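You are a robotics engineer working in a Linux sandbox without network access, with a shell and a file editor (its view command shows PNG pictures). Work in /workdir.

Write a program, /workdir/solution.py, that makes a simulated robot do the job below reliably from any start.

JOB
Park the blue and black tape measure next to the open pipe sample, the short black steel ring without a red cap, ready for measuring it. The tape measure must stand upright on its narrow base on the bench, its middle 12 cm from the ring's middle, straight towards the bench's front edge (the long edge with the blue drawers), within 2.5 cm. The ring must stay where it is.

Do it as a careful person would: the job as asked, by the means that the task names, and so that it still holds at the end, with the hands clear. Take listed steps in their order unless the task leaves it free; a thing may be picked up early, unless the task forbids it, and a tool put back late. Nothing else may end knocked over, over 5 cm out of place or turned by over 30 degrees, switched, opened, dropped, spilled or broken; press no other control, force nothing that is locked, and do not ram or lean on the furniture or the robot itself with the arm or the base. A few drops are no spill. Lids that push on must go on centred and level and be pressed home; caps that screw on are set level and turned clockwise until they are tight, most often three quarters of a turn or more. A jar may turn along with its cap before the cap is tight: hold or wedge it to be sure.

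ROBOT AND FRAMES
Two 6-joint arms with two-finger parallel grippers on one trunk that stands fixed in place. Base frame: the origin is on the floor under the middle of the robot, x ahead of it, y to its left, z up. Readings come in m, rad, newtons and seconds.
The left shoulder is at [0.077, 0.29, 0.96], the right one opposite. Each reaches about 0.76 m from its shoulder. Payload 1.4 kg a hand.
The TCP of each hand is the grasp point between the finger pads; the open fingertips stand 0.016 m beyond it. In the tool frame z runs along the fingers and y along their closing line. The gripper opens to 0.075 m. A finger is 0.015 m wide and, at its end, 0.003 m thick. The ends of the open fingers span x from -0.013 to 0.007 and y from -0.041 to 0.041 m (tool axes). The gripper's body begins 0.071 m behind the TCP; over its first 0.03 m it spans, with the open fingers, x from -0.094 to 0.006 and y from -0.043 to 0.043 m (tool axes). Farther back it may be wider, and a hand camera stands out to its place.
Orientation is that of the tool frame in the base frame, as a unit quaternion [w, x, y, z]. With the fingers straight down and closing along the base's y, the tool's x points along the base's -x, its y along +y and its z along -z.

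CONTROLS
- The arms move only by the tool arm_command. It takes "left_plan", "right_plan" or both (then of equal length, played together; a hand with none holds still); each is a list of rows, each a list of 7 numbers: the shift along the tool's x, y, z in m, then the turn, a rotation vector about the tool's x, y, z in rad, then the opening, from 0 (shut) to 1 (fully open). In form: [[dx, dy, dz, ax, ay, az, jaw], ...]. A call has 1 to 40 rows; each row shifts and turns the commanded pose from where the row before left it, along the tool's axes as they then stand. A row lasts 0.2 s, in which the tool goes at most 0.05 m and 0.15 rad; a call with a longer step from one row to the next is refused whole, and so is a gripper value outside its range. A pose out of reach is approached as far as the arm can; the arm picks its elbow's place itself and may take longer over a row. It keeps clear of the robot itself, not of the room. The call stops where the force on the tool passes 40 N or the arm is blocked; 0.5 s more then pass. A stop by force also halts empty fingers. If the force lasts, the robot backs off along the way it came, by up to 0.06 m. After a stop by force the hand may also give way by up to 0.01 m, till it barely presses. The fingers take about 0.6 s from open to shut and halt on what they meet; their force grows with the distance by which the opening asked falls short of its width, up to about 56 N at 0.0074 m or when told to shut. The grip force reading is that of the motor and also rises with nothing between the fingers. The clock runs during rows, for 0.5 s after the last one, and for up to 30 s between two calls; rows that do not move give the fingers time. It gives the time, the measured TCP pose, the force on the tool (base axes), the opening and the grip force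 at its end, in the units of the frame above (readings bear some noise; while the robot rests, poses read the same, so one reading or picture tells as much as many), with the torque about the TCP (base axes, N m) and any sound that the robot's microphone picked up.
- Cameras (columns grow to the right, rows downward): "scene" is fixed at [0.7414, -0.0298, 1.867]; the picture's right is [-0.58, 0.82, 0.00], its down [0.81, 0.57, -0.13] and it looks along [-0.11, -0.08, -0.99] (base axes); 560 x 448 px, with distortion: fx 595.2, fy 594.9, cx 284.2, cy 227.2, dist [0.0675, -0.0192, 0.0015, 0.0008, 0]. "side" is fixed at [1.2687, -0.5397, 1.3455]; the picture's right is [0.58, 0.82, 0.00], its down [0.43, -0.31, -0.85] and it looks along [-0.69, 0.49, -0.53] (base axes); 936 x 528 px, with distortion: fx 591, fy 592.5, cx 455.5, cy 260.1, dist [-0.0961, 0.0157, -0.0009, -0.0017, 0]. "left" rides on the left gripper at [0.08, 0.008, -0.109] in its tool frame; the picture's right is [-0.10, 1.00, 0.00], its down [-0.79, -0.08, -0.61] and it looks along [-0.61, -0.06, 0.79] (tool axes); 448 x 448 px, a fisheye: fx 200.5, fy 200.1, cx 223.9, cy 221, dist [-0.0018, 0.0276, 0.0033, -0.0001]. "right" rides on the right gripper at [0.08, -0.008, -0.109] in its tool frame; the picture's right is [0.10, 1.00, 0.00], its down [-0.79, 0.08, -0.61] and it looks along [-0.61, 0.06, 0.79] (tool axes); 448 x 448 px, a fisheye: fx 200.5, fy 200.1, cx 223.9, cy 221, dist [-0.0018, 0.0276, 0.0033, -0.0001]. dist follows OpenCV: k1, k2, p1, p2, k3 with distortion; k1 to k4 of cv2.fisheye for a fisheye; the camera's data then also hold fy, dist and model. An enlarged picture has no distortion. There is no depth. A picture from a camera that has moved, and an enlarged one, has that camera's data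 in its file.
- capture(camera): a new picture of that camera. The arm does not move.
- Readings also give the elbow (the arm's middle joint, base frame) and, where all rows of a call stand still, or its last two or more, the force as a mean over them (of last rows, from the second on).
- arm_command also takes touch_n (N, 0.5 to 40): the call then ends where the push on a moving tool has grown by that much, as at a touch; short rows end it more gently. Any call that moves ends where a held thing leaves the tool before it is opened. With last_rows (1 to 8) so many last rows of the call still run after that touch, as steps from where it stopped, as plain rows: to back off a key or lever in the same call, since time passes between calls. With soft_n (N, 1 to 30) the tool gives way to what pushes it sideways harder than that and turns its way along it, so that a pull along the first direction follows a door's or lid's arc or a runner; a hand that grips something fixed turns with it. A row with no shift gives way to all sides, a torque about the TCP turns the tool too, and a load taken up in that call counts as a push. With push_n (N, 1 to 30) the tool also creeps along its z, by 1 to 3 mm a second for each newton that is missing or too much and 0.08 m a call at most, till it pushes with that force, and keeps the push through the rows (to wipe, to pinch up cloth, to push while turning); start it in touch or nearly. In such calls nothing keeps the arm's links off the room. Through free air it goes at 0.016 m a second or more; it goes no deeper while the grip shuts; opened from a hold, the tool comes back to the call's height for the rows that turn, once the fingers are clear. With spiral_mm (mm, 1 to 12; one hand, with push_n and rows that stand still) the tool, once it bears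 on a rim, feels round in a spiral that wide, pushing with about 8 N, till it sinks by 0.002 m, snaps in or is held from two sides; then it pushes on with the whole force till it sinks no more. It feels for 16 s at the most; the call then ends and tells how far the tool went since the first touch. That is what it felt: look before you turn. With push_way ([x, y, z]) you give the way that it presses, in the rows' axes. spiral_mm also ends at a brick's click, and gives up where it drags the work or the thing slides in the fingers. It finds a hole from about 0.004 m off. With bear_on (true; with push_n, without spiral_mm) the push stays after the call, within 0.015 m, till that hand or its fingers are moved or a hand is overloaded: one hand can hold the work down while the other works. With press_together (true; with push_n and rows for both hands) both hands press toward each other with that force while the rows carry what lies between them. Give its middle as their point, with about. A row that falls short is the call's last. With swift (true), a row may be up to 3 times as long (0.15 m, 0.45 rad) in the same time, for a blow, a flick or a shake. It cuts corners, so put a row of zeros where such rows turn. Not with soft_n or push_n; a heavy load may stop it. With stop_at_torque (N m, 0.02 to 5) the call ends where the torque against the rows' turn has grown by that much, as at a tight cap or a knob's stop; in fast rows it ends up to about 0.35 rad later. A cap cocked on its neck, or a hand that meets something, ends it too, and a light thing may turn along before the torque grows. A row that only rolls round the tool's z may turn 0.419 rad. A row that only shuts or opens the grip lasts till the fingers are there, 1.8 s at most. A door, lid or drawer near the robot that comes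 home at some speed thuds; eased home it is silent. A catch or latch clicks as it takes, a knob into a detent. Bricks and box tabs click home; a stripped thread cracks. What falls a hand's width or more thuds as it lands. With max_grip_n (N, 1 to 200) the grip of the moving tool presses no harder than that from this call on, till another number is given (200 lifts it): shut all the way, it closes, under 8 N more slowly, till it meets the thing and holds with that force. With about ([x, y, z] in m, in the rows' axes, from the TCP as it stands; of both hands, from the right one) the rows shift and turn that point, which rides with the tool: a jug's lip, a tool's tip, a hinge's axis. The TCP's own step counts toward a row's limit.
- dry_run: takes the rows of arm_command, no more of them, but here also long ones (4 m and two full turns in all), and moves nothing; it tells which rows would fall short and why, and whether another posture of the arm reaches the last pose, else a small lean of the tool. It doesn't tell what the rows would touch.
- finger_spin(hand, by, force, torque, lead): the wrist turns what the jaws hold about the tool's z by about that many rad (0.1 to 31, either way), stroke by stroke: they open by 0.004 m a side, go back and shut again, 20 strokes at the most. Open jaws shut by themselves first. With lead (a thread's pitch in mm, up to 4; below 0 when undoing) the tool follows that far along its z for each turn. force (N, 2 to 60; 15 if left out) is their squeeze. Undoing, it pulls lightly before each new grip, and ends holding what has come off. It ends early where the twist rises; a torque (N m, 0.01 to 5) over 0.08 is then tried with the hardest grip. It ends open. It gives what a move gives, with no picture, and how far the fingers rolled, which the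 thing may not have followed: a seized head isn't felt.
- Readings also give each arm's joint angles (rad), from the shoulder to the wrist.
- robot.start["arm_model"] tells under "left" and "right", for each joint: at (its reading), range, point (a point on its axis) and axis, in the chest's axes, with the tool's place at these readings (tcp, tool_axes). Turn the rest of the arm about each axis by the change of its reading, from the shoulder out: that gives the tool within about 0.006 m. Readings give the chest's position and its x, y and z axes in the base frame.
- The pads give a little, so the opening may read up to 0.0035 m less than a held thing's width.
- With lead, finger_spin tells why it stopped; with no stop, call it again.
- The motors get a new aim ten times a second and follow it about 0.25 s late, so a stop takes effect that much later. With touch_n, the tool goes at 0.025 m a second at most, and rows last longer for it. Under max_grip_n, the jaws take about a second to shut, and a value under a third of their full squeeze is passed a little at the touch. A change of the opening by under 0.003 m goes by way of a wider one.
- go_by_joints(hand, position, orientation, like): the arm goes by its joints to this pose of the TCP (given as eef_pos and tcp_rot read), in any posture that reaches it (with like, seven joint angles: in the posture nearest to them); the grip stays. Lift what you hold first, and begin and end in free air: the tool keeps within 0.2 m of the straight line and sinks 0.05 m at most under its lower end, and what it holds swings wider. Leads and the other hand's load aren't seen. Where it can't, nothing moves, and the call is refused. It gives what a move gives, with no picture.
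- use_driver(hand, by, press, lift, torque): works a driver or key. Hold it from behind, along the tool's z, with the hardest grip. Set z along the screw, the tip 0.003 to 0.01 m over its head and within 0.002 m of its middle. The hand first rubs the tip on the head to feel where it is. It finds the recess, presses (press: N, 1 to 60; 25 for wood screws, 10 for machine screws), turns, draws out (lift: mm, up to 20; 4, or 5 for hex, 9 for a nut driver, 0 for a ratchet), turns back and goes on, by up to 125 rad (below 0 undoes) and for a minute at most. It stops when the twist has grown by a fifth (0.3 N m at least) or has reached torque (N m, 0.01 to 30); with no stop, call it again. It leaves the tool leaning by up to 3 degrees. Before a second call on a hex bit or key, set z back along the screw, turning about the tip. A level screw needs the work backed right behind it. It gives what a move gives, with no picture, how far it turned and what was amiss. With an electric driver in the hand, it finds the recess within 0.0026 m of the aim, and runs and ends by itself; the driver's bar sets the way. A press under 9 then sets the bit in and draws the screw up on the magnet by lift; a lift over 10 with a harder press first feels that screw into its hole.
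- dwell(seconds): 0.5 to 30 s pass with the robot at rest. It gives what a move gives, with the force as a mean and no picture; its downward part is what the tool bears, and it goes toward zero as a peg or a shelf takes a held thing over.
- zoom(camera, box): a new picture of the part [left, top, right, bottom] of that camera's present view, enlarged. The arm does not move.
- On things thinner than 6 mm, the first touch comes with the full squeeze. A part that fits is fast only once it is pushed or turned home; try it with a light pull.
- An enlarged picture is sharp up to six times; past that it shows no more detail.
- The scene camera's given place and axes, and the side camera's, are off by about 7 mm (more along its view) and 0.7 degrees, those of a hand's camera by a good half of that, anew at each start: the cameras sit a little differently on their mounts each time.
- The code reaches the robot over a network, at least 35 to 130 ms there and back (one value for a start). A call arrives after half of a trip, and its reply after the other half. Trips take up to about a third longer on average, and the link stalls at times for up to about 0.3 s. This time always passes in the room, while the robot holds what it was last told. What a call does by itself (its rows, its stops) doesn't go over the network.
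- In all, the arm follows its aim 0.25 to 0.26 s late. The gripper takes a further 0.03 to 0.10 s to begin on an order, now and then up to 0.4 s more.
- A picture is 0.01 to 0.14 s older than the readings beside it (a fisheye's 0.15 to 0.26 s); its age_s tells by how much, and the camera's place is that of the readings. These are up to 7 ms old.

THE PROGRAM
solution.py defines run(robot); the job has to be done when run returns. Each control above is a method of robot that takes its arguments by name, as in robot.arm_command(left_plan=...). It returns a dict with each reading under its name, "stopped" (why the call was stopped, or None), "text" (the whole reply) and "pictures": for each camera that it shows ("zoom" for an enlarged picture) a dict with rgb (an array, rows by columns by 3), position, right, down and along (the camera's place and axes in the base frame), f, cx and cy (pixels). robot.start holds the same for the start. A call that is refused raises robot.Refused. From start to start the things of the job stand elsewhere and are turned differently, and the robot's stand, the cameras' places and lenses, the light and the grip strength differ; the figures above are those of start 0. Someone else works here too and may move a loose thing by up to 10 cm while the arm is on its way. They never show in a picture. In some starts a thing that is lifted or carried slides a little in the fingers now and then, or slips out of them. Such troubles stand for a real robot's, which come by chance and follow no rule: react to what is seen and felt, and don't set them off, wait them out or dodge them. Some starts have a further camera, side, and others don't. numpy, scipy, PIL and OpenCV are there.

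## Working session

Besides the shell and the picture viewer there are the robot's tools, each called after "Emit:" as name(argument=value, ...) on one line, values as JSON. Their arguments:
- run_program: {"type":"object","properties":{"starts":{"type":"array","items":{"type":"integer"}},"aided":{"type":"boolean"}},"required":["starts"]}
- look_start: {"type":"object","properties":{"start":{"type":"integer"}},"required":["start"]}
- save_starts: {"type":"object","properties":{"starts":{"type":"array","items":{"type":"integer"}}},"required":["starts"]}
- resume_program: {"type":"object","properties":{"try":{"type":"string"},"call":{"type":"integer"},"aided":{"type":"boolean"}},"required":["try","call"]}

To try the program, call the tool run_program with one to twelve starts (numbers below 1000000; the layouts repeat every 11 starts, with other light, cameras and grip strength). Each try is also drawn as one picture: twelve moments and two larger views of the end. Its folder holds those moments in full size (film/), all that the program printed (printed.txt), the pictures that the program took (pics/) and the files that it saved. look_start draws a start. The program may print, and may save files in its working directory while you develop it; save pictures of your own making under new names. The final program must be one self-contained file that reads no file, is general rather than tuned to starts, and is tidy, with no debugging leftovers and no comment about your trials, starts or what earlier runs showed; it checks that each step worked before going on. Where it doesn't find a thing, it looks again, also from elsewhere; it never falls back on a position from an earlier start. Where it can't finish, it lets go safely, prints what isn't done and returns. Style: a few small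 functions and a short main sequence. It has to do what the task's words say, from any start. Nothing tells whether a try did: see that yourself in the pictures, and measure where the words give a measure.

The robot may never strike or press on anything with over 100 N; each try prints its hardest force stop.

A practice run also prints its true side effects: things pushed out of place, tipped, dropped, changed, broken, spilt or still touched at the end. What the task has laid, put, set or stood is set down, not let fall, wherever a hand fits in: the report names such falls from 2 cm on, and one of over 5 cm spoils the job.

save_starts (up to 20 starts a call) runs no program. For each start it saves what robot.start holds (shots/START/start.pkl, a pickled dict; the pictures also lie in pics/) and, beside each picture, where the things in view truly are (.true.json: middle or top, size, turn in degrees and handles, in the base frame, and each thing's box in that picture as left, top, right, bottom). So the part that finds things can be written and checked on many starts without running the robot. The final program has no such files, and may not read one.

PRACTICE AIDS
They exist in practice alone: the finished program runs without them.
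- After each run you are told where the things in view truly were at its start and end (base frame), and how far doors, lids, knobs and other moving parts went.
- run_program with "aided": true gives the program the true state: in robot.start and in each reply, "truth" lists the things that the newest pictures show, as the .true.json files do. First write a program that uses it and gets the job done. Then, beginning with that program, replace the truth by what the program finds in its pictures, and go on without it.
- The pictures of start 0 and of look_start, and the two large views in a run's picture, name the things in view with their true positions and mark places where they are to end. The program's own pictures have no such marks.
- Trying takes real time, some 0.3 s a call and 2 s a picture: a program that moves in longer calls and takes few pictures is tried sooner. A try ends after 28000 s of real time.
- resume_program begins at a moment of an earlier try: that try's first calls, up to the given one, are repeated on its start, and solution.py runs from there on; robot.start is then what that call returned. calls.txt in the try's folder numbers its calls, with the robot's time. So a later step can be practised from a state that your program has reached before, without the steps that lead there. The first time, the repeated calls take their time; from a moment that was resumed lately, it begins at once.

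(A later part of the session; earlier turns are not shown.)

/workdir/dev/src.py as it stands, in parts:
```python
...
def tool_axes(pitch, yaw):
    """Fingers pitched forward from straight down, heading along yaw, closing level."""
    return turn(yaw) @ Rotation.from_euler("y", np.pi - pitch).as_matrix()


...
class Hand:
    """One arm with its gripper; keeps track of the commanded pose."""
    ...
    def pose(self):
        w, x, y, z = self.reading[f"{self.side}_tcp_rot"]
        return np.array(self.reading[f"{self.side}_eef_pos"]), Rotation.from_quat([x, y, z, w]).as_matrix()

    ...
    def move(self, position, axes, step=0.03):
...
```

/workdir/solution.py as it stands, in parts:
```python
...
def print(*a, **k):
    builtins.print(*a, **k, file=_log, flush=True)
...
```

View /workdir/dev/m1.png

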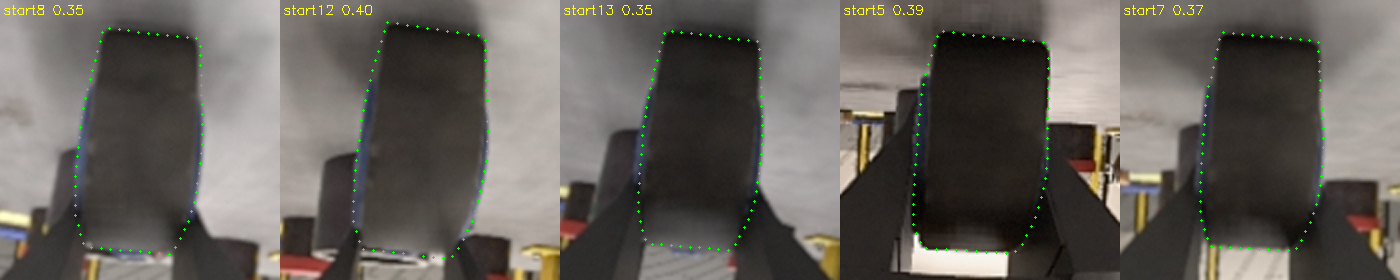

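```bash
cd /workdir; cat dev/src.py; echo ------; cat dev/tail.py; echo -----; cat dev/sum.py; ls runs
```

```text
"""Stand the tape measure 12 cm in front of the open pipe ring."""
from collections import namedtuple

import cv2
import numpy as np
from scipy.ndimage import map_coordinates
from scipy.optimize import least_squares, minimize
from scipy.spatial.transform import Rotation

GAP = 0.12
GOOD_ENOUGH = 0.010
ROUNDS = 7

BENCH_Z = 0.85
SEARCH_AREA = (0.33, 0.98, -0.38, 0.33)
TAPE_SIZE = np.array([0.072, 0.032, 0.067])
RING_RADIUS, RING_WALL, RING_HEIGHT = 0.038, 0.006, 0.06

DARK_SHARE = 0.96

GRIP_BACK, GRIP_UP = 0.004, 0.012
STAND_OFF = 0.10
LIFT = 0.018
UP = np.array([0.0, 0.0, 1.0])

Tape = namedtuple("Tape", "score middle yaw upright")
Grasp = namedtuple("Grasp", "side pitch pick_yaw place place_yaw")


class Setback(Exception):
    """A step did not work; the program lets go and looks again."""


def turn(yaw):
    return Rotation.from_euler("z", yaw).as_matrix()


def wrap(angle, period):
    return (angle + period / 2) % period - period / 2


def project(pic, points):
    """Pixels (column, row) of base-frame points."""
    d = points - pic["position"]
    x, y, z = d @ pic["right"], d @ pic["down"], d @ pic["along"]
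    k = pic.get("dist", np.zeros(5))
    if pic.get("model") == "fisheye":
        r = np.hypot(x, y) + 1e-9
        t = np.arctan2(r, z)
        s = t * np.polyval([*k[::-1], 1], t * t) / r
        u, v = x * s, y * s
    else:
        x, y = np.clip([x, y] / np.maximum(z, 1e-3), -1.5, 1.5)
        r2 = x * x + y * y
        s = 1 + k[0] * r2 + k[1] * r2 ** 2 + k[4] * r2 ** 3
        u = x * s + 2 * k[2] * x * y + k[3] * (r2 + 2 * x * x)
        v = y * s + 2 * k[3] * x * y + k[2] * (r2 + 2 * y * y)
    return np.stack([pic["cx"] + pic["f"] * u, pic["cy"] + pic.get("fy", pic["f"]) * v], -1)


def sample(image, pixels, outside=np.nan):
    return map_coordinates(image, [pixels[..., 1], pixels[..., 0]], order=1, cval=outside)


def plane_grid(z, step, area=SEARCH_AREA):
    x, y = np.meshgrid(np.arange(area[0], area[1], step), np.arange(area[2], area[3], step), indexing="ij")
    return np.stack([x, y, np.full_like(x, z)], -1)


def with_colours(pic, around=(0.63, -0.05), span=0.2):
    """Add red, green and blue images, each as a share of the bare bench's value."""
    rgb = cv2.GaussianBlur(np.asarray(pic["rgb"], np.float32), (0, 0), 0.6)
    area = np.repeat(around[:2], 2) + span * np.array([-1, 1, -1, 1])
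    pixels = project(pic, plane_grid(BENCH_Z, span / 20, area))
    bench = np.stack([sample(rgb[..., c], pixels, 0).ravel() for c in range(3)], -1)
    level = bench.sum(1)
    low, high = np.percentile(level[level > 0], [50, 85])
    red, green, blue = np.moveaxis(rgb / np.median(bench[(level >= low) & (level <= high)], 0), -1, 0)
    return dict(pic, red=red, green=green, blue=blue)


def refine(score, guess, steps):
    guess = np.asarray(guess, float)
    options = dict(initial_simplex=np.vstack([guess, guess + np.diag(steps)]), xatol=3e-4, fatol=1e-3, maxfev=400)
    return minimize(lambda v: -score(v), guess, method="Nelder-Mead", options=options).x


def rim_score(pic, centres):
    angle = np.linspace(0, 2 * np.pi, 32, endpoint=False)
    spokes = np.stack([np.cos(angle), np.sin(angle), 0 * angle], -1)
    inner, rim, outer = (
        sample(pic["green"], project(pic, centres[..., None, :] + spokes * (RING_RADIUS + k * RING_WALL)))
        for k in (-1.4, -0.5, 0.4))
    return np.nan_to_num(2 * np.tanh((rim - inner) / 0.25) + np.tanh(abs(rim - outer) / 0.25)).mean(-1) / 3


def find_ring(pic):
    """Middle of the ring whose bare rim stands out round an open bore, or None."""
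    grid = plane_grid(BENCH_Z + RING_HEIGHT, 0.003).reshape(-1, 3)
    grid = grid[rim_score(pic, grid).argmax()] + plane_grid(0, 0.0005, (-0.003, 0.003) * 2).reshape(-1, 3)
    score = rim_score(pic, grid)
    return grid[score.argmax()] - RING_HEIGHT / 2 * UP if score.max() > 0.6 else None


def find_inward(pic):
    """Unit vector square to the bench's front edge, pointing in over the bench, or None."""
    offsets, run = np.arange(0.18, 0.6, 0.002), np.arange(-0.7, 0.7, 0.01)
    edges = []
    for yaw in np.radians(np.arange(-35, 35.1, 0.5)):
        inward, along = turn(yaw).T[:2]
        lines = offsets[:, None, None] * inward + run[:, None] * along + BENCH_Z * UP
        off, on, further = (sample(pic["blue"], project(pic, lines + k * inward)) for k in (-0.003, 0.003, 0.03))
        step = np.clip((np.minimum(on, further) - off) / 0.4, 0, 1) * (further < 1.5)
        edges.append((np.nansum(step, 1).max() * 0.01, yaw))
    length, yaw = max(edges)
    return turn(yaw)[:, 0] if length > 0.2 else None


def tape_shape():
    """Corner points of the case and its side discs, about the tape measure's middle."""
    half = TAPE_SIZE / 2
    arc, circle = np.linspace(0, np.pi, 13), np.linspace(0, 2 * np.pi, 16, endpoint=False)
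    case = np.r_[np.c_[half[0] * np.cos(arc), half[2] + 0.041 * (np.sin(arc) - 1)],
                 [[0.001 - half[0], -half[2]], [half[0] - 0.001, -half[2]]]]
    disc = 0.026 * np.c_[np.cos(circle), np.sin(circle)] - [0.002, 0.001]
    return np.concatenate([np.insert(part, 1, side * y, axis=1) for side in (-1, 1)
                           for part, y in ((case, half[1] - 0.0005), (disc, half[1] + 0.003))])


TAPE_POINTS = tape_shape()


def outline(pic, middle, axes):
    """Evenly spaced pixels round the tape measure at this pose, with their outward normals."""
    hull = cv2.convexHull(project(pic, middle + TAPE_POINTS @ axes.T).astype(np.float32))[:, 0].astype(float)
    sides = np.roll(hull, -1, 0) - hull
    lengths = np.hypot(*sides.T) + 1e-9
    ends = np.cumsum(lengths)
    at = (np.arange(64) + 0.5) / 64 * ends[-1]
    i = np.searchsorted(ends, at)
    along = sides[i] / lengths[i, None]
    return hull[i] + along * (at - ends[i] + lengths[i])[:, None], along[:, ::-1] * [1, -1]


def outline_score(pic, middle, axes, reach, cluttered=False):
    """How well this pose fits: dark within the outline, and lighter about `reach` pixels outside it.

    Against clutter, any change of colour across the upper outline counts as well.
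    """
    points, normals = outline(pic, middle, axes)
    steps = reach * np.array([0.5, 1.0, 1.5])[:, None, None] * normals
    contrast = np.minimum(sample(pic["red"], points + steps, 0.0), 1.1) - sample(pic["red"], points - steps, 1.0)
    if cluttered:
        foot, top = project(pic, middle + np.outer([-1, 1], axes[:, 2]) * TAPE_SIZE[2] / 2)
        upper = (points - foot) @ (top - foot) > 0.45 * np.sum((top - foot) ** 2)
        change = abs(sample(pic["blue"], points + steps, 0.0) - sample(pic["blue"], points - steps, 0.0))
        contrast = np.where(upper, 0.6 * np.maximum(abs(contrast), change), contrast)
    centre = points.mean(0)
    core = sample(pic["red"], centre + np.array([0.3, 0.65])[:, None, None] * (points - centre), 1.0)
    return np.tanh(contrast / 0.5).mean() - np.clip(core - 0.6, 0, 0.5).mean()


def best_fit(score, seeds, steps):
    """Refine the most promising seeds from coarse to fine; return the best score and its values."""
    seeds = sorted(seeds, key=lambda v: -score(v, 4.0))[:3]
    for reach, scale in ((3.0, 2), (1.5, 1)):
        seeds = [refine(lambda v: score(v, reach), seed, scale * np.array(steps)) for seed in seeds]
    return max(((score(v, 1.5), v) for v in seeds), key=lambda fit: fit[0])


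def blue_spots(pic):
    red, green, blue = pic["red"], pic["green"], pic["blue"]
    mask = (blue - red > 0.22) & (blue > 1.45 * red) & (blue > 1.1 * green)
    grid = plane_grid(BENCH_Z + 0.05, 0.002)
    top = sample(mask.astype(float), project(pic, grid), 0) > 0.4
    count, labels = cv2.connectedComponents(cv2.dilate(top.astype(np.uint8), np.ones((13, 13), np.uint8)))
    spots = [grid[(labels == k) & top] for k in range(1, count)]
    return [spot.mean(0) for spot in spots if len(spot) >= 6]


def fit_on_bench(pic, spot, upright):
    z = BENCH_Z + TAPE_SIZE[2 if upright else 1] / 2
    ray = spot - pic["position"]
    x, y, _ = spot + ray * (z - spot[2]) / ray[2]
    lean = Rotation.from_euler("x", 0 if upright else np.pi / 2).as_matrix()
    span = np.arange(-0.032, 0.033, 0.008)
    yaws = np.arange(0, np.pi if upright else 2 * np.pi, np.pi / 6)
    score, v = best_fit(lambda v, reach: outline_score(pic, np.array([v[0], v[1], z]), turn(v[2]) @ lean, reach),
                        [(x + dx, y + dy, yaw) for dx in span for dy in span for yaw in yaws], [0.002, 0.002, 0.1])
    return Tape(score, np.array([v[0], v[1], z]), v[2], upright)


def find_tape(pic):
    """The best fit of the tape measure, standing or lying, round any blue spot, or None."""
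    fits = [fit_on_bench(pic, spot, upright) for spot in blue_spots(pic) for upright in (True, False)]
    return max((fit for fit in fits if fit.score > 0.36), key=lambda fit: fit.score, default=None)


def sight_tape(hand, guess, yaw, span):
    """The tape measure's middle as the hand's camera sees it, within about `span` of the guess."""
    pic = with_colours(hand.robot.capture(camera=hand.side)["pictures"][hand.side], guess, 0.1)
    heading = turn(yaw)

    def score(v, reach):
        axes = heading @ Rotation.from_euler("xz", v[3:]).as_matrix()
        doubt = 0.01 * np.sum(np.square(v / np.array([span, span, span, 0.1, 0.1])))
        return outline_score(pic, guess + heading @ v[:3], DARK_SHARE * axes, reach, True) - doubt

    steps = np.arange(-span, span + 1e-6, 0.005)
    seeds = [(x, y, z, 0, 0) for x in (-span / 2, 0, span / 2) for y in steps for z in steps]
    value, v = best_fit(score, seeds, [0.003, 0.001, 0.001, 0.03, 0.03])
    print(f"sight {value:.2f}", (v[:3] * 1000).round(), np.degrees(v[3:]).round(1), (guess + heading @ v[:3]).round(4))
    if value < 0.3:
        raise Setback("the hand's camera does not see the tape measure where it was")
    return guess + heading @ v[:3]


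def tool_axes(pitch, yaw):
    """Fingers pitched forward from straight down, heading along yaw, closing level."""
    return turn(yaw) @ Rotation.from_euler("y", np.pi - pitch).as_matrix()


def grip_pose(middle, pitch, yaw, back=0.0):
    axes = tool_axes(pitch, yaw)
    return middle + turn(yaw) @ [-GRIP_BACK, 0, GRIP_UP] - back * axes[:, 2], axes


class Hand:
    """One arm with its gripper; keeps track of the commanded pose."""

    def __init__(self, robot, side):
        self.robot, self.side, self.reading = robot, side, robot.start
        self.aim, self.jaw = self.pose(), 1.0

    def pose(self):
        w, x, y, z = self.reading[f"{self.side}_tcp_rot"]
        return np.array(self.reading[f"{self.side}_eef_pos"]), Rotation.from_quat([x, y, z, w]).as_matrix()

    def holds_tape(self):
        return abs(self.reading[f"{self.side}_grip_width"] - TAPE_SIZE[1]) < 0.008

    def move(self, position, axes, step=0.03):
        start, start_axes = self.aim
        spin = Rotation.from_matrix(start_axes.T @ axes).as_rotvec()
        n = int(np.clip(np.ceil(max(np.linalg.norm(position - start) / step, np.linalg.norm(spin) / 0.12)), 1, 40))
        shift = start_axes.T @ (position - start) / n
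        rows = [[*Rotation.from_rotvec(-spin * i / n).apply(shift), *spin / n, self.jaw] for i in range(n)]
        self.reading = self.robot.arm_command(**{f"{self.side}_plan": np.array(rows).tolist()})
        self.aim = self.pose() if self.reading["stopped"] else (position, axes)
        if self.reading["stopped"]:
            raise Setback(f"the {self.side} arm stopped: {self.reading['stopped']}")

    def steer(self, position, axes):
        """Move to this pose, then make up once for what sag and friction leave over."""
        self.move(position, axes, 0.015)
        short = position - self.pose()[0]
        if np.linalg.norm(short) > 0.008:
            self.move(position + 0.7 * short, axes)

    def set_jaw(self, jaw):
        self.jaw = jaw
        self.move(*self.aim)

    def park(self):
        self.move(np.array([0.26, 0.33 if self.side == "left" else -0.33, BENCH_Z + 0.18]), tool_axes(0, 0), 0.04)

    def reaches(self, position, axes):
        """Whether the arm gets to this pose with its elbow still bent and its joints off their stops."""
        model = self.robot.start["arm_model"][self.side]
        joints = [i for i, (low, high) in enumerate(model["range"]) if high > low]
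        at, points, axis, limits = (np.array(model[key])[joints] for key in ("at", "point", "axis", "range"))
        limits = limits + [0.1, -0.1]
        limits[2, 0] = 0.65

        def miss(q):
            place = np.array(model["tcp"])
            frame = np.array(model["tool_axes"]).T
            for point, rot in zip(points[::-1], Rotation.from_rotvec(axis * (q - at)[:, None]).as_matrix()[::-1]):
                place, frame = point + rot @ (place - point), rot @ frame
            return np.r_[place + self.robot.start["chest position"] - position, 0.1 * (frame - axes).ravel()]

        fit = least_squares(miss, [0.4, 0.8, 1.2, 0.4, 1.6, 0.2], bounds=limits.T, max_nfev=30)
        return np.linalg.norm(fit.fun) < 0.002


def survey(robot):
    """The tape measure, the ring and the inward direction, as one fixed camera sees them."""
    for camera in [c for c in ("scene", "scene", "side") if c in robot.start["pictures"]]:
        pic = with_colours(robot.capture(camera=camera)["pictures"][camera])
        found = find_tape(pic), find_ring(pic), find_inward(pic)
        if all(item is not None for item in found):
            return found
    raise Setback("the tape measure, the ring or the bench's edge is not in sight")


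def choose_grasp(hands, tape, goal, inward):
    """An arm and tilt that reach both ends; failing that, a stop on the way for the other arm to take over."""
    square = np.arctan2(inward[1], inward[0])
    between = np.array([0.52, 0.0, goal[2]])
    for share in np.linspace(0, 1, 6):
        place = goal + share * (between - goal)
        for pitch in np.radians([45, 50, 55, 35]):
            for side in sorted(hands, key=lambda s: (s == "left") != (tape.middle[1] + place[1] > 0)):
                hand, inwards = hands[side], -1 if side == "left" else 1
                picks = [wrap(tape.yaw, np.pi) + inwards * skew for skew in (0, 0.15)]
                pick = next((yaw for yaw in picks if all(
                    hand.reaches(*grip_pose(tape.middle, pitch, yaw, back)) for back in (0, STAND_OFF))), None)
                if pick is None:
                    continue
                for yaw in (square, square + inwards * 0.25):
                    if hand.reaches(*grip_pose(place, pitch, yaw)):
                        return Grasp(side, pitch, pick, place, yaw)
    raise Setback("the tape measure is out of reach")


def pick_up(hand, tape, grasp):
    """Close in under the hand's camera and grip; return the tape measure's middle in the arm's readings."""
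    middle, yaw = tape.middle, grasp.pick_yaw + wrap(tape.yaw - grasp.pick_yaw, np.pi)
    hand.move(*grip_pose(middle, grasp.pitch, grasp.pick_yaw, STAND_OFF))
    middle = sight_tape(hand, middle, yaw, 0.045)
    for back in (0.05, 0.0):
        hand.steer(*grip_pose(middle, grasp.pitch, grasp.pick_yaw, back))
        middle = sight_tape(hand, middle, yaw, 0.02)
    target = grip_pose(middle, grasp.pitch, grasp.pick_yaw)
    print("grip miss", ((hand.pose()[0] - target[0]) * 1000).round())
    if np.linalg.norm(target[0] - hand.pose()[0]) > 0.01:
        hand.steer(*target)
    hand.set_jaw(0.0)
    if not hand.holds_tape():
        raise Setback("the fingers missed the tape measure")
    return middle


def carry(hand, grasp, start, end, inward):
    """Lift clear of the bench, keep in front of the ring, and set down at the end."""
    (position, axes), height = hand.aim, hand.pose()[0][2] + LIFT
    offset = turn(-grasp.pick_yaw) @ (hand.pose()[0] - start)
    for _ in range(3):
        short = height - hand.pose()[0][2]
        if short > 0.005:
            hand.move(hand.aim[0] + short * UP, axes, 0.01)
    raised = hand.aim[0] - position
    behind = (start - end) @ inward
    if behind > 0.02:
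        hand.move(hand.aim[0] - behind * inward, axes, 0.008)
    position, axes = end + turn(grasp.place_yaw) @ offset, tool_axes(grasp.pitch, grasp.place_yaw)
    hand.move(position + raised, axes, 0.008)
    if not hand.holds_tape():
        raise Setback("the tape measure slipped out")
    for share in (0.6, 0.3, 0.0):
        hand.move(position + share * raised, axes, 0.006)
        if hand.pose()[0][2] > hand.aim[0][2] + 0.012:
            break


def let_go(hand):
    hand.set_jaw(1.0)
    position, axes = hand.aim
    hand.move(position - STAND_OFF * axes[:, 2], axes, 0.02)
    hand.park()


def run(robot):
    hands = {side: Hand(robot, side) for side in ("left", "right")}
    for hand in hands.values():
        hand.park()
    for _ in range(ROUNDS):
        hand = None
        try:
            tape, ring, inward = survey(robot)
            goal = ring - GAP * inward
            goal[2] = tape.middle[2]
            error = np.linalg.norm(goal - tape.middle)
            print("survey", tape, ring, inward, goal - tape.middle)
            if error < GOOD_ENOUGH and tape.upright:
                print("done", error)
                return
            if not tape.upright:
                print("lying")
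                return
            grasp = choose_grasp(hands, tape, goal, inward)
            print(grasp)
            hand = hands[grasp.side]
            start = pick_up(hand, tape, grasp)
            carry(hand, grasp, start, start + grasp.place - tape.middle, inward)
        except Setback as setback:
            print(setback)
        if hand:
            let_go(hand)
------


_run = run
_log = open('log.txt', 'w')
import builtins
def print(*a, **k):
    builtins.print(*a, **k, file=_log, flush=True)
class _Spy:
    def __init__(self, robot):
        self._r = robot; self.start = robot.start; self.Refused = robot.Refused; self.n = 0
        self.show(robot.start)
    def show(self, r):
        T = r.get("truth") or []
        for t in T:
            if t["name"] == "tape measure": print("      T tape", t["centre"], t["yaw"], "tilt", t["tilt"], "foot", t["foot_top_z"][0], end="")
        for t in T:
            if t["name"] == "pipe sample ring" and t["centre"][0] < self.start["truth"][1]["top"][0] + 0.15: print("  ring", t["centre"], end="")
        if T: print()
    def __getattr__(self, name):
        f = getattr(self._r, name)
        def call(**k):
            r = f(**k); self.n += 1
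            if name == "arm_command":
                h = "left" if "left_plan" in k else "right"
                w, x, y, z = r[h + "_tcp_rot"]; R = Rotation.from_quat([x, y, z, w]).as_matrix()
                print(f"   #{self.n} t{r['time']} {h[0]} n{len(k[h+'_plan'])}", r[h + "_eef_pos"], f"pitch {np.degrees(np.arccos(-R[2,2])):.1f} yaw {np.degrees(np.arctan2(-R[0,1],R[1,1])):.1f} roll {np.degrees(np.arcsin(R[2,1])):.1f}", "w", r[h + "_grip_width"], "F", r[h + "_ft_force"], r["stopped"] or "", [l for l in r["text"].split("\n") if "sound" in l or "hear" in l] or "")
                if "truth" in self.start and abs(r[h + "_grip_width"] - 0.032) < 0.01:
                    self.n += 1; self.show(self._r.capture(camera=h))
            else:
                print(f"   #{self.n} {name} {k}"); self.show(r)
            return r
        return call
def run(robot):
    np.set_printoptions(precision=4, suppress=True, linewidth=200)
    _run(_Spy(robot))
-----
import sys,re,glob,numpy as np
RING={0:(.814,-.043),1:(.718,-.098),2:(.770,-.102),3:(.699,-.117),4:(.747,-.103),8:(.728,-.117),9:(.683,-.067)}
for d in sys.argv[1:]:
    L=open(d+'/log.txt').read().split('\n'); print('==',d); last=None; ring=None; out=[]
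    for i,l in enumerate(L):
        m=re.search(r'T tape \[([^\]]*)\] (\S+) tilt (\d+) foot (\S+)',l)
        if m:
            c=np.array(m[1].split(','),float); foot=float(m[4])
            held=' w 0.03' in L[i-1] or ' w 0.02' in L[i-1]
            if held:
                p=np.array(re.search(r'\[([^\]]*)\]',L[i-1])[1].split(','),float)
                out.append(f'h{(foot-.85)*1000:.0f}/d{(p[2]-c[2])*1000:.0f}/t{m[3]}')
            elif last is not None and np.linalg.norm(c-last)>0.008: out.append(f'MOVED{((c-last)*1000).round()} yaw{m[2]} tilt{m[3]}')
            last=c
        m=re.search(r'ring \[([^\]]*)\]',l)
        if m:
            r=np.array(m[1].split(','),float)
            if ring is not None and np.linalg.norm(r-ring)>0.002: out.append(f'RINGMOVED{((r-ring)*1000).round()}')
            ring=r
        if l.startswith('sight'):
            v=[np.array(x.split(),float) for x in re.findall(r'\[([^\]]*)\]',l)]
            out.append(f's{l[6:10]}{((v[2]-last)*1000).round().astype(int)}'.replace('  ',' '))
        elif l.startswith('Grasp'):
            n=re.findall(r'float64\(([^)]*)\)',l); out.append('\n  '+l[12]+' '+' '.join(f'{np.degrees(float(x)):.0f}' for x in n))
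        elif l.startswith('survey'): out.append('S'+re.search(r'float\d+\((....)',l)[1])
        elif l and not l.startswith(' '): out.append('<'+l[:70]+'>')
    print(' ',' '.join(out))
    if ring is not None: print('   ring',ring[:2],'final err',((last-ring+[.12,0,0])[:2]*1000).round())
002_start3
005_start0
005_start1
005_start2
005_start4
006_start2
007_start10
007_start11
007_start12
007_start13
007_start14
007_start15
007_start16
007_start5
007_start6
007_start7
007_start8
007_start9
```

```bash
cd /workdir; cut -c1-220 runs/007_start11/log.txt | head -120; ls runs/007_start11; cat runs/007_start11/printed.txt | head -30
```

```text
      T tape [0.66, 0.054, 0.883] 0.0 tilt 1 foot 0.85
   #1 t1.4 l n4 [0.2622, 0.3305, 1.0291] pitch 0.3 yaw -0.1 roll -0.2 w 0.0752 F [4.4, 0.5, 2.9]  
   #2 t2.9 r n5 [0.2616, -0.33, 1.029] pitch 0.0 yaw -0.0 roll 0.0 w 0.075 F [-0.8, 0.9, -2.9]  
   #3 capture {'camera': 'scene'}
      T tape [0.66, 0.054, 0.883] 0.0 tilt 1 foot 0.85
survey Tape(score=np.float32(0.6642478), middle=array([0.6531, 0.037 , 0.8835]), yaw=np.float64(0.014898594942170348), upright=True) [ 0.808  -0.0575  0.88  ] [1. 0. 0.] [ 0.0349 -0.0945  0.    ]
Grasp(side='left', pitch=np.float64(0.8726646259971648), pick_yaw=np.float64(0.014898594942170273), place=array([ 0.6208, -0.0345,  0.8835]), place_yaw=np.float64(-0.25))
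   #4 t8.8 l n15 [0.5702, 0.0389, 0.9609] pitch 49.7 yaw 0.8 roll -0.1 w 0.0752 F [-8.9, 6.1, -2.5]  
   #5 capture {'camera': 'left'}
      T tape [0.66, 0.054, 0.883] 0.0 tilt 1 foot 0.85  ring [0.814, -0.043, 0.88]
sight 0.58 [11. 17. -6.] [ 1.9 -1.2] [0.6639 0.0541 0.8771]
   #6 t10.8 l n5 [0.6172, 0.0538, 0.9246] pitch 49.8 yaw 0.9 roll 0.2 w 0.0752 F [-7.1, 4.0, -1.4]  
   #7 capture {'camera': 'left'}
      T tape [0.66, 0.054, 0.883] 0.0 tilt 1 foot 0.85  ring [0.814, -0.043, 0.88]
sight 0.54 [-1.  4. -2.] [ 1.4 -2.3] [0.6632 0.0585 0.875 ]
   #8 t12.4 l n4 [0.6584, 0.0571, 0.8938] pitch 50.6 yaw 0.9 roll -0.2 w 0.0752 F [-9.7, 3.7, -1.0]  
   #9 capture {'camera': 'left'}
      T tape [0.66, 0.054, 0.883] 0.0 tilt 1 foot 0.85  ring [0.814, -0.043, 0.88]
sight 0.63 [-0.  2.  5.] [ 1.7 -2. ] [0.6629 0.0607 0.88  ]
grip miss [-1. -4.  2.]
   #10 t13.9 l n1 [0.659, 0.0572, 0.8947] pitch 50.5 yaw 0.8 roll -0.1 w 0.032 F [5.7, -4.1, 3.2]  
      T tape [0.66, 0.054, 0.884] 1.0 tilt 0 foot 0.85  ring [0.814, -0.043, 0.88]
   #12 t14.9 l n2 [0.6533, 0.0599, 0.8961] pitch 48.4 yaw 0.9 roll 1.0 w 0.032 F [-10.5, 4.4, -2.8]  
      T tape [0.654, 0.057, 0.885] 1.0 tilt 2 foot 0.85  ring [0.814, -0.043, 0.88]
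   #14 t15.9 l n2 [0.6498, 0.0604, 0.905] pitch 47.1 yaw 0.5 roll 1.4 w 0.032 F [0.3, 0.3, -2.8]  
      T tape [0.65, 0.058, 0.893] 1.0 tilt 4 foot 0.857  ring [0.814, -0.043, 0.88]
   #16 t16.7 l n1 [0.6503, 0.0606, 0.9148] pitch 47.2 yaw 0.6 roll 1.4 w 0.032 F [-13.9, 7.1, -4.9]  
      T tape [0.651, 0.058, 0.903] 1.0 tilt 4 foot 0.867  ring [0.814, -0.043, 0.88]
   #18 t18.4 l n5 [0.6176, 0.0631, 0.8993] pitch 45.6 yaw 0.1 roll 1.8 w 0.032 F [8.8, -3.3, -2.5]  
      T tape [0.619, 0.063, 0.886] 1.0 tilt 5 foot 0.849  ring [0.814, -0.043, 0.88]
   #20 t21.0 l n10 [0.6183, -0.0062, 0.9196] pitch 47.0 yaw -14.2 roll 0.7 w 0.032 F [-15.9, 10.1, -6.3]  
      T tape [0.62, -0.007, 0.907] -13.0 tilt 4 foot 0.871  ring [0.814, -0.043, 0.88]
   #22 t22.2 l n3 [0.6177, -0.0061, 0.9038] pitch 46.7 yaw -14.2 roll 0.6 w 0.032 F [5.0, -3.2, 0.4]  
      T tape [0.619, -0.007, 0.891] -13.0 tilt 4 foot 0.855  ring [0.814, -0.043, 0.88]
   #24 t23.4 l n3 [0.6218, -0.0086, 0.8974] pitch 48.0 yaw -14.2 roll 0.3 w 0.032 F [7.4, -4.0, 0.6]  
      T tape [0.624, -0.01, 0.885] -13.0 tilt 2 foot 0.85  ring [0.814, -0.043, 0.88]
   #26 t24.6 l n3 [0.6276, -0.0114, 0.8957] pitch 50.1 yaw -14.2 roll -0.1 w 0.032 F [5.2, -2.6, 1.6]  
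      T tape [0.63, -0.013, 0.884] -13.0 tilt 0 foot 0.85  ring [0.814, -0.043, 0.88]
   #28 t26.1 l n1 [0.6268, -0.0112, 0.8941] pitch 49.9 yaw -14.3 roll 0.1 w 0.0745 F [1.6, -0.6, -0.1]  
   #29 t27.7 l n5 [0.5543, 0.0051, 0.954] pitch 49.7 yaw -14.5 roll 0.0 w 0.0745 F [6.7, -4.3, 2.1]  
   #30 t30.6 l n12 [0.2624, 0.3308, 1.0304] pitch 0.2 yaw -0.1 roll 0.1 w 0.0745 F [2.6, -1.4, 2.7]  
   #31 capture {'camera': 'scene'}
      T tape [0.63, -0.013, 0.883] -13.0 tilt 1 foot 0.85
survey Tape(score=np.float32(0.5854024), middle=array([ 0.6231, -0.0303,  0.8835]), yaw=np.float64(-0.20446243888342164), upright=True) [ 0.808  -0.0575  0.88  ] [1. 0. 0.] [ 0.0649 -0.0272  0.    ]
Grasp(side='right', pitch=np.float64(0.9599310885968813), pick_yaw=np.float64(-0.20446243888342153), place=array([ 0.688 , -0.0575,  0.8835]), place_yaw=np.float64(0.0))
   #32 t36.9 r n15 [0.5379, -0.0148, 0.9565] pitch 54.9 yaw -11.7 roll 0.3 w 0.075 F [0.7, -0.7, -0.3]  
   #33 capture {'camera': 'right'}
      T tape [0.63, -0.013, 0.883] -13.0 tilt 1 foot 0.85  ring [0.814, -0.043, 0.88]
sight 0.47 [ 29.  29. -11.] [-1.6 -3.8] [ 0.657  -0.0082  0.873 ]
   #34 t39.3 r n6 [0.6132, 0.0024, 0.9204] pitch 55.7 yaw -11.8 roll 0.9 w 0.075 F [-11.9, -9.6, -2.1]  
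   #35 capture {'camera': 'right'}
      T tape [0.63, -0.013, 0.883] -13.0 tilt 1 foot 0.85  ring [0.814, -0.043, 0.88]
sight 0.49 [-28.  -8.  14.] [ 2.9 -2.1] [ 0.6277 -0.0105  0.8868]
   #36 t40.6 r n2 [0.624, -0.0078, 0.9105] pitch 55.7 yaw -11.9 roll 0.8 w 0.075 F [3.2, 3.3, 2.8]  
   #37 t41.3 r n1 [0.6238, -0.0092, 0.9001] pitch 55.4 yaw -11.9 roll 0.7 w 0.075 F [0.5, 1.1, 1.8]  
   #38 capture {'camera': 'right'}
      T tape [0.63, -0.013, 0.883] -13.0 tilt 1 foot 0.85  ring [0.814, -0.043, 0.88]
sight 0.58 [-2. -1.  0.] [ 2.5 -2.8] [ 0.6252 -0.0113  0.8871]
grip miss [3. 1. 1.]
   #39 t43.0 r n1 [0.6242, -0.0087, 0.9002] pitch 55.5 yaw -11.7 roll 0.7 w 0.0318 F [-0.3, 0.5, 2.0]  
      T tape [0.63, -0.013, 0.884] -12.0 tilt 1 foot 0.85  ring [0.814, -0.043, 0.88]
   #41 t44.0 r n2 [0.6184, -0.0121, 0.9021] pitch 53.7 yaw -11.7 roll -0.9 w 0.0318 F [-2.1, -0.9, -3.0]  
      T tape [0.624, -0.017, 0.885] -12.0 tilt 3 foot 0.85  ring [0.814, -0.043, 0.88]
   #43 t45.2 r n2 [0.6157, -0.0132, 0.9106] pitch 52.8 yaw -11.5 roll -1.8 w 0.0318 F [-13.9, -10.0, -5.0]  
      T tape [0.621, -0.018, 0.894] -12.0 tilt 4 foot 0.857  ring [0.814, -0.043, 0.88]
   #45 t46.0 r n1 [0.6163, -0.0126, 0.9184] pitch 52.8 yaw -11.3 roll -1.7 w 0.0318 F [-13.7, -10.3, -4.6]  
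      T tape [0.622, -0.018, 0.901] -12.0 tilt 4 foot 0.865  ring [0.814, -0.043, 0.88]
   #47 t48.0 r n9 [0.6566, -0.03, 0.9141] pitch 51.7 yaw -3.8 roll -1.7 w 0.0318 F [-5.5, -3.5, -3.0]  
      T tape [0.659, -0.035, 0.896] -4.0 tilt 5 foot 0.86  ring [0.814, -0.043, 0.88]
   #49 t49.2 r n3 [0.6629, -0.0271, 0.9032] pitch 53.2 yaw -3.9 roll -0.7 w 0.0317 F [12.5, 7.4, -0.1]  
      T tape [0.667, -0.031, 0.885] -4.0 tilt 3 foot 0.85  ring [0.814, -0.043, 0.88]
   #51 t50.5 r n3 [0.6632, -0.0269, 0.9023] pitch 54.1 yaw -3.9 roll -0.2 w 0.0317 F [3.8, 2.3, 0.5]  
      T tape [0.668, -0.03, 0.885] -4.0 tilt 2 foot 0.85  ring [0.814, -0.043, 0.88]
   #53 t51.8 r n3 [0.6659, -0.025, 0.901] pitch 55.6 yaw -3.9 roll 0.7 w 0.0317 F [-1.4, -0.7, 2.3]  
      T tape [0.672, -0.029, 0.884] -4.0 tilt 1 foot 0.85  ring [0.814, -0.043, 0.88]
   #55 t53.3 r n1 [0.6662, -0.0254, 0.9011] pitch 55.6 yaw -4.0 roll 0.8 w 0.0747 F [4.2, 4.8, 1.1]  
   #56 t55.0 r n6 [0.5849, -0.0224, 0.9473] pitch 54.3 yaw -3.4 roll -0.3 w 0.0747 F [10.0, 6.4, 1.5]  
   #57 t58.0 r n12 [0.2197, -0.2945, 1.0248] pitch 0.4 yaw -4.1 roll -0.1 w 0.0747 F [4.5, 0.4, 3.3]  
   #58 capture {'camera': 'scene'}
      T tape [0.672, -0.029, 0.883] -4.0 tilt 1 foot 0.85
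survey Tape(score=np.float32(0.6153217), middle=array([ 0.6658, -0.0457,  0.8835]), yaw=np.float64(-0.060298608353549527), upright=True) [ 0.808  -0.0575  0.88  ] [1. 0. 0.] [ 0.0222 -0.0118  0.    ]
Grasp(side='right', pitch=np.float64(0.9599310885968813), pick_yaw=np.float64(-0.0602986083535495), place=array([ 0.688 , -0.0575,  0.8835]), place_yaw=np.float64(0.0))
   #59 t64.0 r n15 [0.5559, -0.0265, 0.9529] pitch 54.9 yaw -7.4 roll 0.5 w 0.0747 F [-1.3, -1.7, 0.6]  
   #60 capture {'camera': 'right'}
      T tape [0.672, -0.029, 0.883] -4.0 tilt 1 foot 0.85  ring [0.814, -0.043, 0.88]
sight 0.51 [17. 22.  1.] [-1.2 -4. ] [ 0.6838 -0.0252  0.8841]
   #61 t66.0 r n5 [0.6153, -0.0105, 0.9267] pitch 55.8 yaw -7.6 roll 0.8 w 0.0747 F [-9.4, -6.5, -1.1]  
   #62 t66.8 r n1 [0.6322, -0.0205, 0.9259] pitch 55.9 yaw -7.7 roll 0.7 w 0.0747 F [-12.8, -8.1, -2.3]  
   #63 capture {'camera': 'right'}
      T tape [0.672, -0.029, 0.883] -4.0 tilt 1 foot 0.85  ring [0.814, -0.043, 0.88]
sight 0.48 [-11.  -5.  -1.] [ 1.3 -2.3] [ 0.6721 -0.0295  0.8835]
   #64 t68.3 r n3 [0.6433, -0.021, 0.897] pitch 55.3 yaw -7.6 roll 0.2 w 0.0747 F [-6.1, -3.4, 0.5]  
   #65 t69.0 r n1 [0.6629, -0.0257, 0.8988] pitch 55.9 yaw -7.6 roll 0.8 w 0.0747 F [-14.5, -8.1, -1.4]  
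   #66 capture {'camera': 'right'}
      T tape [0.672, -0.029, 0.883] -4.0 tilt 1 foot 0.85  ring [0.814, -0.043, 0.88]
sight 0.59 [-2.  0.  5.] [ 1.7 -2.5] [ 0.6698 -0.029   0.8887]
grip miss [-3.  3. -2.]
   #67 t70.6 r n1 [0.6633, -0.0256, 0.8977] pitch 56.0 yaw -7.3 roll 0.6 w 0.0319 F [-2.6, -1.8, 1.7]  
      T tape [0.672, -0.029, 0.884] -4.0 tilt 0 foot 0.85  ring [0.814, -0.043, 0.88]
   #69 t71.6 r n2 [0.6571, -0.029, 0.9001] pitch 54.1 yaw -7.4 roll -0.9 w 0.0319 F [-6.3, -3.8, -2.5]  
      T tape [0.666, -0.033, 0.885] -4.0 tilt 2 foot 0.85  ring [0.814, -0.043, 0.88]
   #71 t72.9 r n2 [0.654, -0.0291, 0.9048] pitch 52.1 yaw -6.9 roll -1.8 w 0.0318 F [-2.2, -0.9, -3.3]  
      T tape [0.66, -0.034, 0.888] -4.0 tilt 5 foot 0.852  ring [0.814, -0.043, 0.88]
   #73 t73.9 r n2 [0.6523, -0.0299, 0.9114] pitch 51.8 yaw -6.8 roll -1.9 w 0.0318 F [-1.1, -0.7, -1.4]  
      T tape [0.658, -0.035, 0.9] -4.0 tilt 4 foot 0.863  ring [0.814, -0.043, 0.88]
   #75 t74.9 r n1 [0.6519, -0.0316, 0.9047] pitch 50.9 yaw -3.5 roll -2.4 w 0.0318 F [13.7, 9.4, -2.4]  
      T tape [0.659, -0.036, 0.887] -1.0 tilt 6 foot 0.85  ring [0.814, -0.043, 0.88]
   #77 t76.2 r n3 [0.6563, -0.0295, 0.9017] pitch 52.8 yaw -3.7 roll -1.0 w 0.0318 F [8.4, 5.4, -0.3]  
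      T tape [0.664, -0.033, 0.886] -1.0 tilt 4 foot 0.85  ring [0.814, -0.043, 0.88]
   #79 t77.4 r n3 [0.6606, -0.0273, 0.9002] pitch 54.5 yaw -3.7 roll -0.0 w 0.0318 F [8.6, 5.7, 0.2]  
      T tape [0.669, -0.031, 0.885] -1.0 tilt 2 foot 0.85  ring [0.814, -0.043, 0.88]
   #81 t78.6 r n3 [0.6639, -0.0259, 0.8982] pitch 55.9 yaw -3.9 roll 0.8 w 0.0318 F [5.4, 3.8, 1.6]  
      T tape [0.673, -0.029, 0.884] -1.0 tilt 0 foot 0.85  ring [0.814, -0.043, 0.88]
   #83 t80.9 r n1 [0.6635, -0.0251, 0.8983] pitch 55.9 yaw -3.7 roll 0.8 w 0.0749 F [3.6, 2.3, -0.9]  
   #84 t82.7 r n6 [0.5819, -0.0251, 0.9451] pitch 54.7 yaw -3.4 roll 0.1 w 0.0749 F [7.2, 5.1, 1.1]  
   #85 t85.8 r n12 [0.2206, -0.2947, 1.0249] pitch 0.4 yaw -3.6 roll -0.2 w 0.0749 F [-1.2, -0.8, -1.5]  
   #86 capture {'camera': 'scene'}
      T tape [0.673, -0.029, 0.883] -1.0 tilt 1 foot 0.85
survey Tape(score=np.float32(0.61849636), middle=array([ 0.6664, -0.0457,  0.8835]), yaw=np.float64(-0.0036953176148859608), upright=True) [ 0.808  -0.0575  0.88  ] [1. 0. 0.] [ 0.0216 -0.0118  0.    ]
Grasp(side='right', pitch=np.float64(0.9599310885968813), pick_yaw=np.float64(-0.0036953176148859512), place=array([ 0.688 , -0.0575,  0.8835]), place_yaw=np.float64(0.0))
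calls.txt
film
film.png
log.txt
pics
printed.txt
solution.py
```

View /workdir/start0/pics/000_side.png

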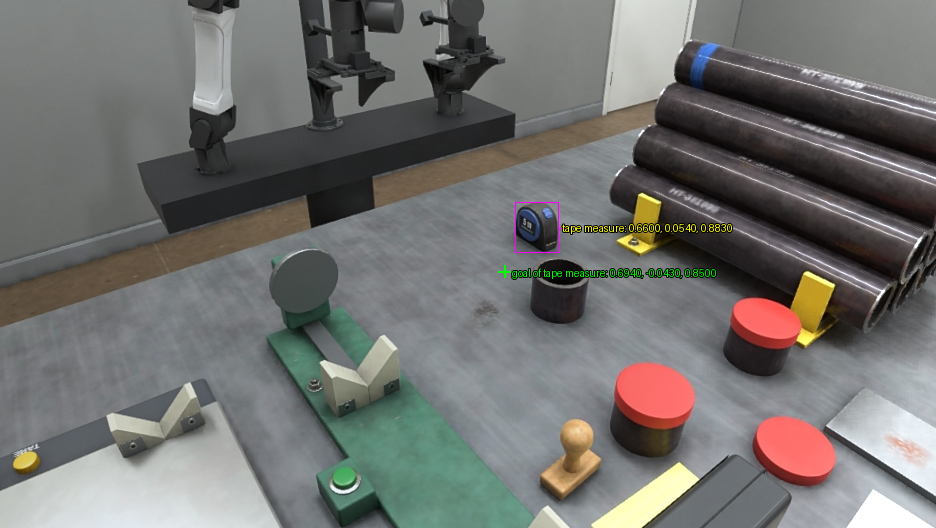

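```bash
cd /workdir; sed -n 40,60p runs/007_start11/calls.txt | cut -c1-900
```

```text
40 43.0 s capture
41 44.0 s arm_command
42 44.0 s capture
43 45.2 s arm_command
44 45.2 s capture
45 46.0 s arm_command
46 46.1 s capture
47 48.0 s arm_command
48 48.1 s capture
49 49.2 s arm_command
50 49.3 s capture
51 50.5 s arm_command
52 50.5 s capture
53 51.8 s arm_command
54 51.9 s capture
55 53.3 s arm_command
56 55.0 s arm_command
57 58.0 s arm_command
58 58.0 s capture
59 64.0 s arm_command
60 64.0 s capture
```

```bash
cd /workdir; cp solution.py dev/old_debug_build.py; cat dev/src.py > solution.py; cat >> solution.py <<'EOF'

def run(robot):
    np.set_printoptions(precision=4, suppress=True, linewidth=200)
    h = Hand(robot, "right") if "right_tcp_rot" in robot.start else None
    if h is None:
        r = robot.dwell(seconds=0.5)
        robot.start.update(r)
        h = Hand(robot, "right")
    print(h.pose())
    p = np.array([0.624, -0.0085, 0.9002+0.04])
    h.aim = (p, tool_axes(np.radians(55), -0.2044))
    h.jaw = 0.0
    h.move(p + [0.0649, -0.0272, 0], tool_axes(np.radians(55), 0), 0.008)
    print(h.reading["text"])
    print({k: v for k, v in h.reading.items() if k not in ("text", "pictures", "truth")})
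EOF
```

```text
(no output)
```

Emit:
resume_program(try="007_start11", call=45, aided=true)

```text
start 11: the program ran to its end; ended at 47 s after 1 calls; force stops 0; side effects: tape measure is still touched; picture: runs/008_start11/film.png
truly, at the start (base frame, m): tape measure middle [0.66, 0.054, 0.883], turned 0.0 degrees; checking bench top top [0.815, -0.07, 0.85], turned -90.0 degrees; gauge anvil middle [0.67, -0.35, 0.93], slid to -0.0 (shut 0.0, open 0.062)
truly, at the end (base frame, m): tape measure middle [0.666, -0.039, 0.894], turned -2.0 degrees; checking bench top top [0.815, -0.07, 0.85], turned -90.0 degrees; pipe sample ring middle [0.814, -0.043, 0.88], turned -90.0 degrees; gauge anvil middle [0.67, -0.35, 0.93], slid to -0.0 (shut 0.0, open 0.062); steel pipe middle [0.903, 0.235, 0.912], turned -90.0 degrees; red end cap middle [1.035, -0.12, 0.905], turned -10.0 degrees; pipe sample ring middle [1.035, -0.12, 0.88], turned -10.0 degrees; red end cap middle [1.04, 0.09, 0.905], turned -90.0 degrees; pipe sample ring middle [1.04, 0.09, 0.88], turned -90.0 degrees; steel pipe middle [0.909, 0.273, 0.978], turned -90.0 degrees; rubber stamp middle [1.03, -0.23, 0.889], turned -85.0 degrees; steel pipe middle [0.909, 0.311, 0.912], turned -90.0 degrees; left bench drawer middle [0.551, -0.395, 0.679], slid to 0.0 (shut 0.0, open 0.34)
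truly, parts that move: gauge anvil slides from 0 (shut) to 62 (open) mm: -0 at the start, -0 to -0 on the way, -0 at the end; left bench drawer slides from 0 (shut) to 340 (open) mm: 0 at the start, 0 to 0 on the way, 0 at the end
(array([ 0.6168, -0.0125,  0.9188]), array([[-0.5971,  0.1992,  0.7771],
       [ 0.1004,  0.9796, -0.1739],
       [-0.7959, -0.0258, -0.6049]]))
time: 47.4
left_eef_pos: [0.2611, 0.3306, 1.0305]
left_tcp_rot: [0.0, -0.002, 1.0, 0.0]
left_ft_force: [2.0, -0.3, 0.7]
left_moment: [-0.01, -0.01, 0.02]
left_grip_width: 0.0749
left_gripper_force: 0.1
left_joint angles: [-0.126, -0.079, 0.0, 1.7, 1.52, 1.571, -0.122]
left_elbow: [0.0579, 0.3004, 1.2239]
right_eef_pos: [0.6635, -0.0342, 0.909]
right_tcp_rot: [0.433, 0.013, 0.901, -0.019]
right_ft_force: [-0.8, 0.8, -1.8]
right_moment: [0.03, 0.0, -0.07]
right_grip_width: 0.0316
right_gripper_force: 56.0
right_joint angles: [0.497, 1.272, 0.0, 0.295, 0.757, 1.995, 0.34]
right_elbow: [0.2975, -0.168, 1.0352]
right hand out of reach, approached as far as the arm can: row 8 (row 8: the arm is stretched; short by 0.009 m and 0.017 rad)
right joints allow a turn about the tool's z of: [1.745, 0.0]
chest position: [0.0001, 0.0001, 0.9599]
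chest axes: [[1.0, 0.0, -0.0001], [0.0, 1.0, 0.0], [0.0001, 0.0, 1.0]]
{'stopped': None, 'time': 47.4, 'left_eef_pos': [0.2611, 0.3306, 1.0305], 'left_tcp_rot': [0.0, -0.002, 1.0, 0.0], 'left_ft_force': [2.0, -0.3, 0.7], 'left_moment': [-0.01, -0.01, 0.02], 'left_grip_width': 0.0749, 'left_gripper_force': 0.1, 'left_joint angles': [-0.126, -0.079, 0.0, 1.7, 1.52, 1.571, -0.122], 'left_elbow': [0.0579, 0.3004, 1.2239], 'right_eef_pos': [0.6635, -0.0342, 0.909], 'right_tcp_rot': [0.433, 0.013, 0.901, -0.019], 'right_ft_force': [-0.8, 0.8, -1.8], 'right_moment': [0.03, 0.0, -0.07], 'right_grip_width': 0.0316, 'right_gripper_force': 56.0, 'right_joint angles': [0.497, 1.272, 0.0, 0.295, 0.757, 1.995, 0.34], 'right_elbow': [0.2975, -0.168, 1.0352], 'right hand out of reach, approached as far as the arm can': 'row 8 (row 8: the arm is stretched; short by 0.009 m and 0.017 rad)', "right joints allow a turn about the tool's z of": [1.745, 0.0], 'chest position': [0.0001, 0.0001, 0.9599], 'chest axes': [[1.0, 0.0, -0.0001], [0.0, 1.0, 0.0], [0.0001, 0.0, 1.0]]}
```

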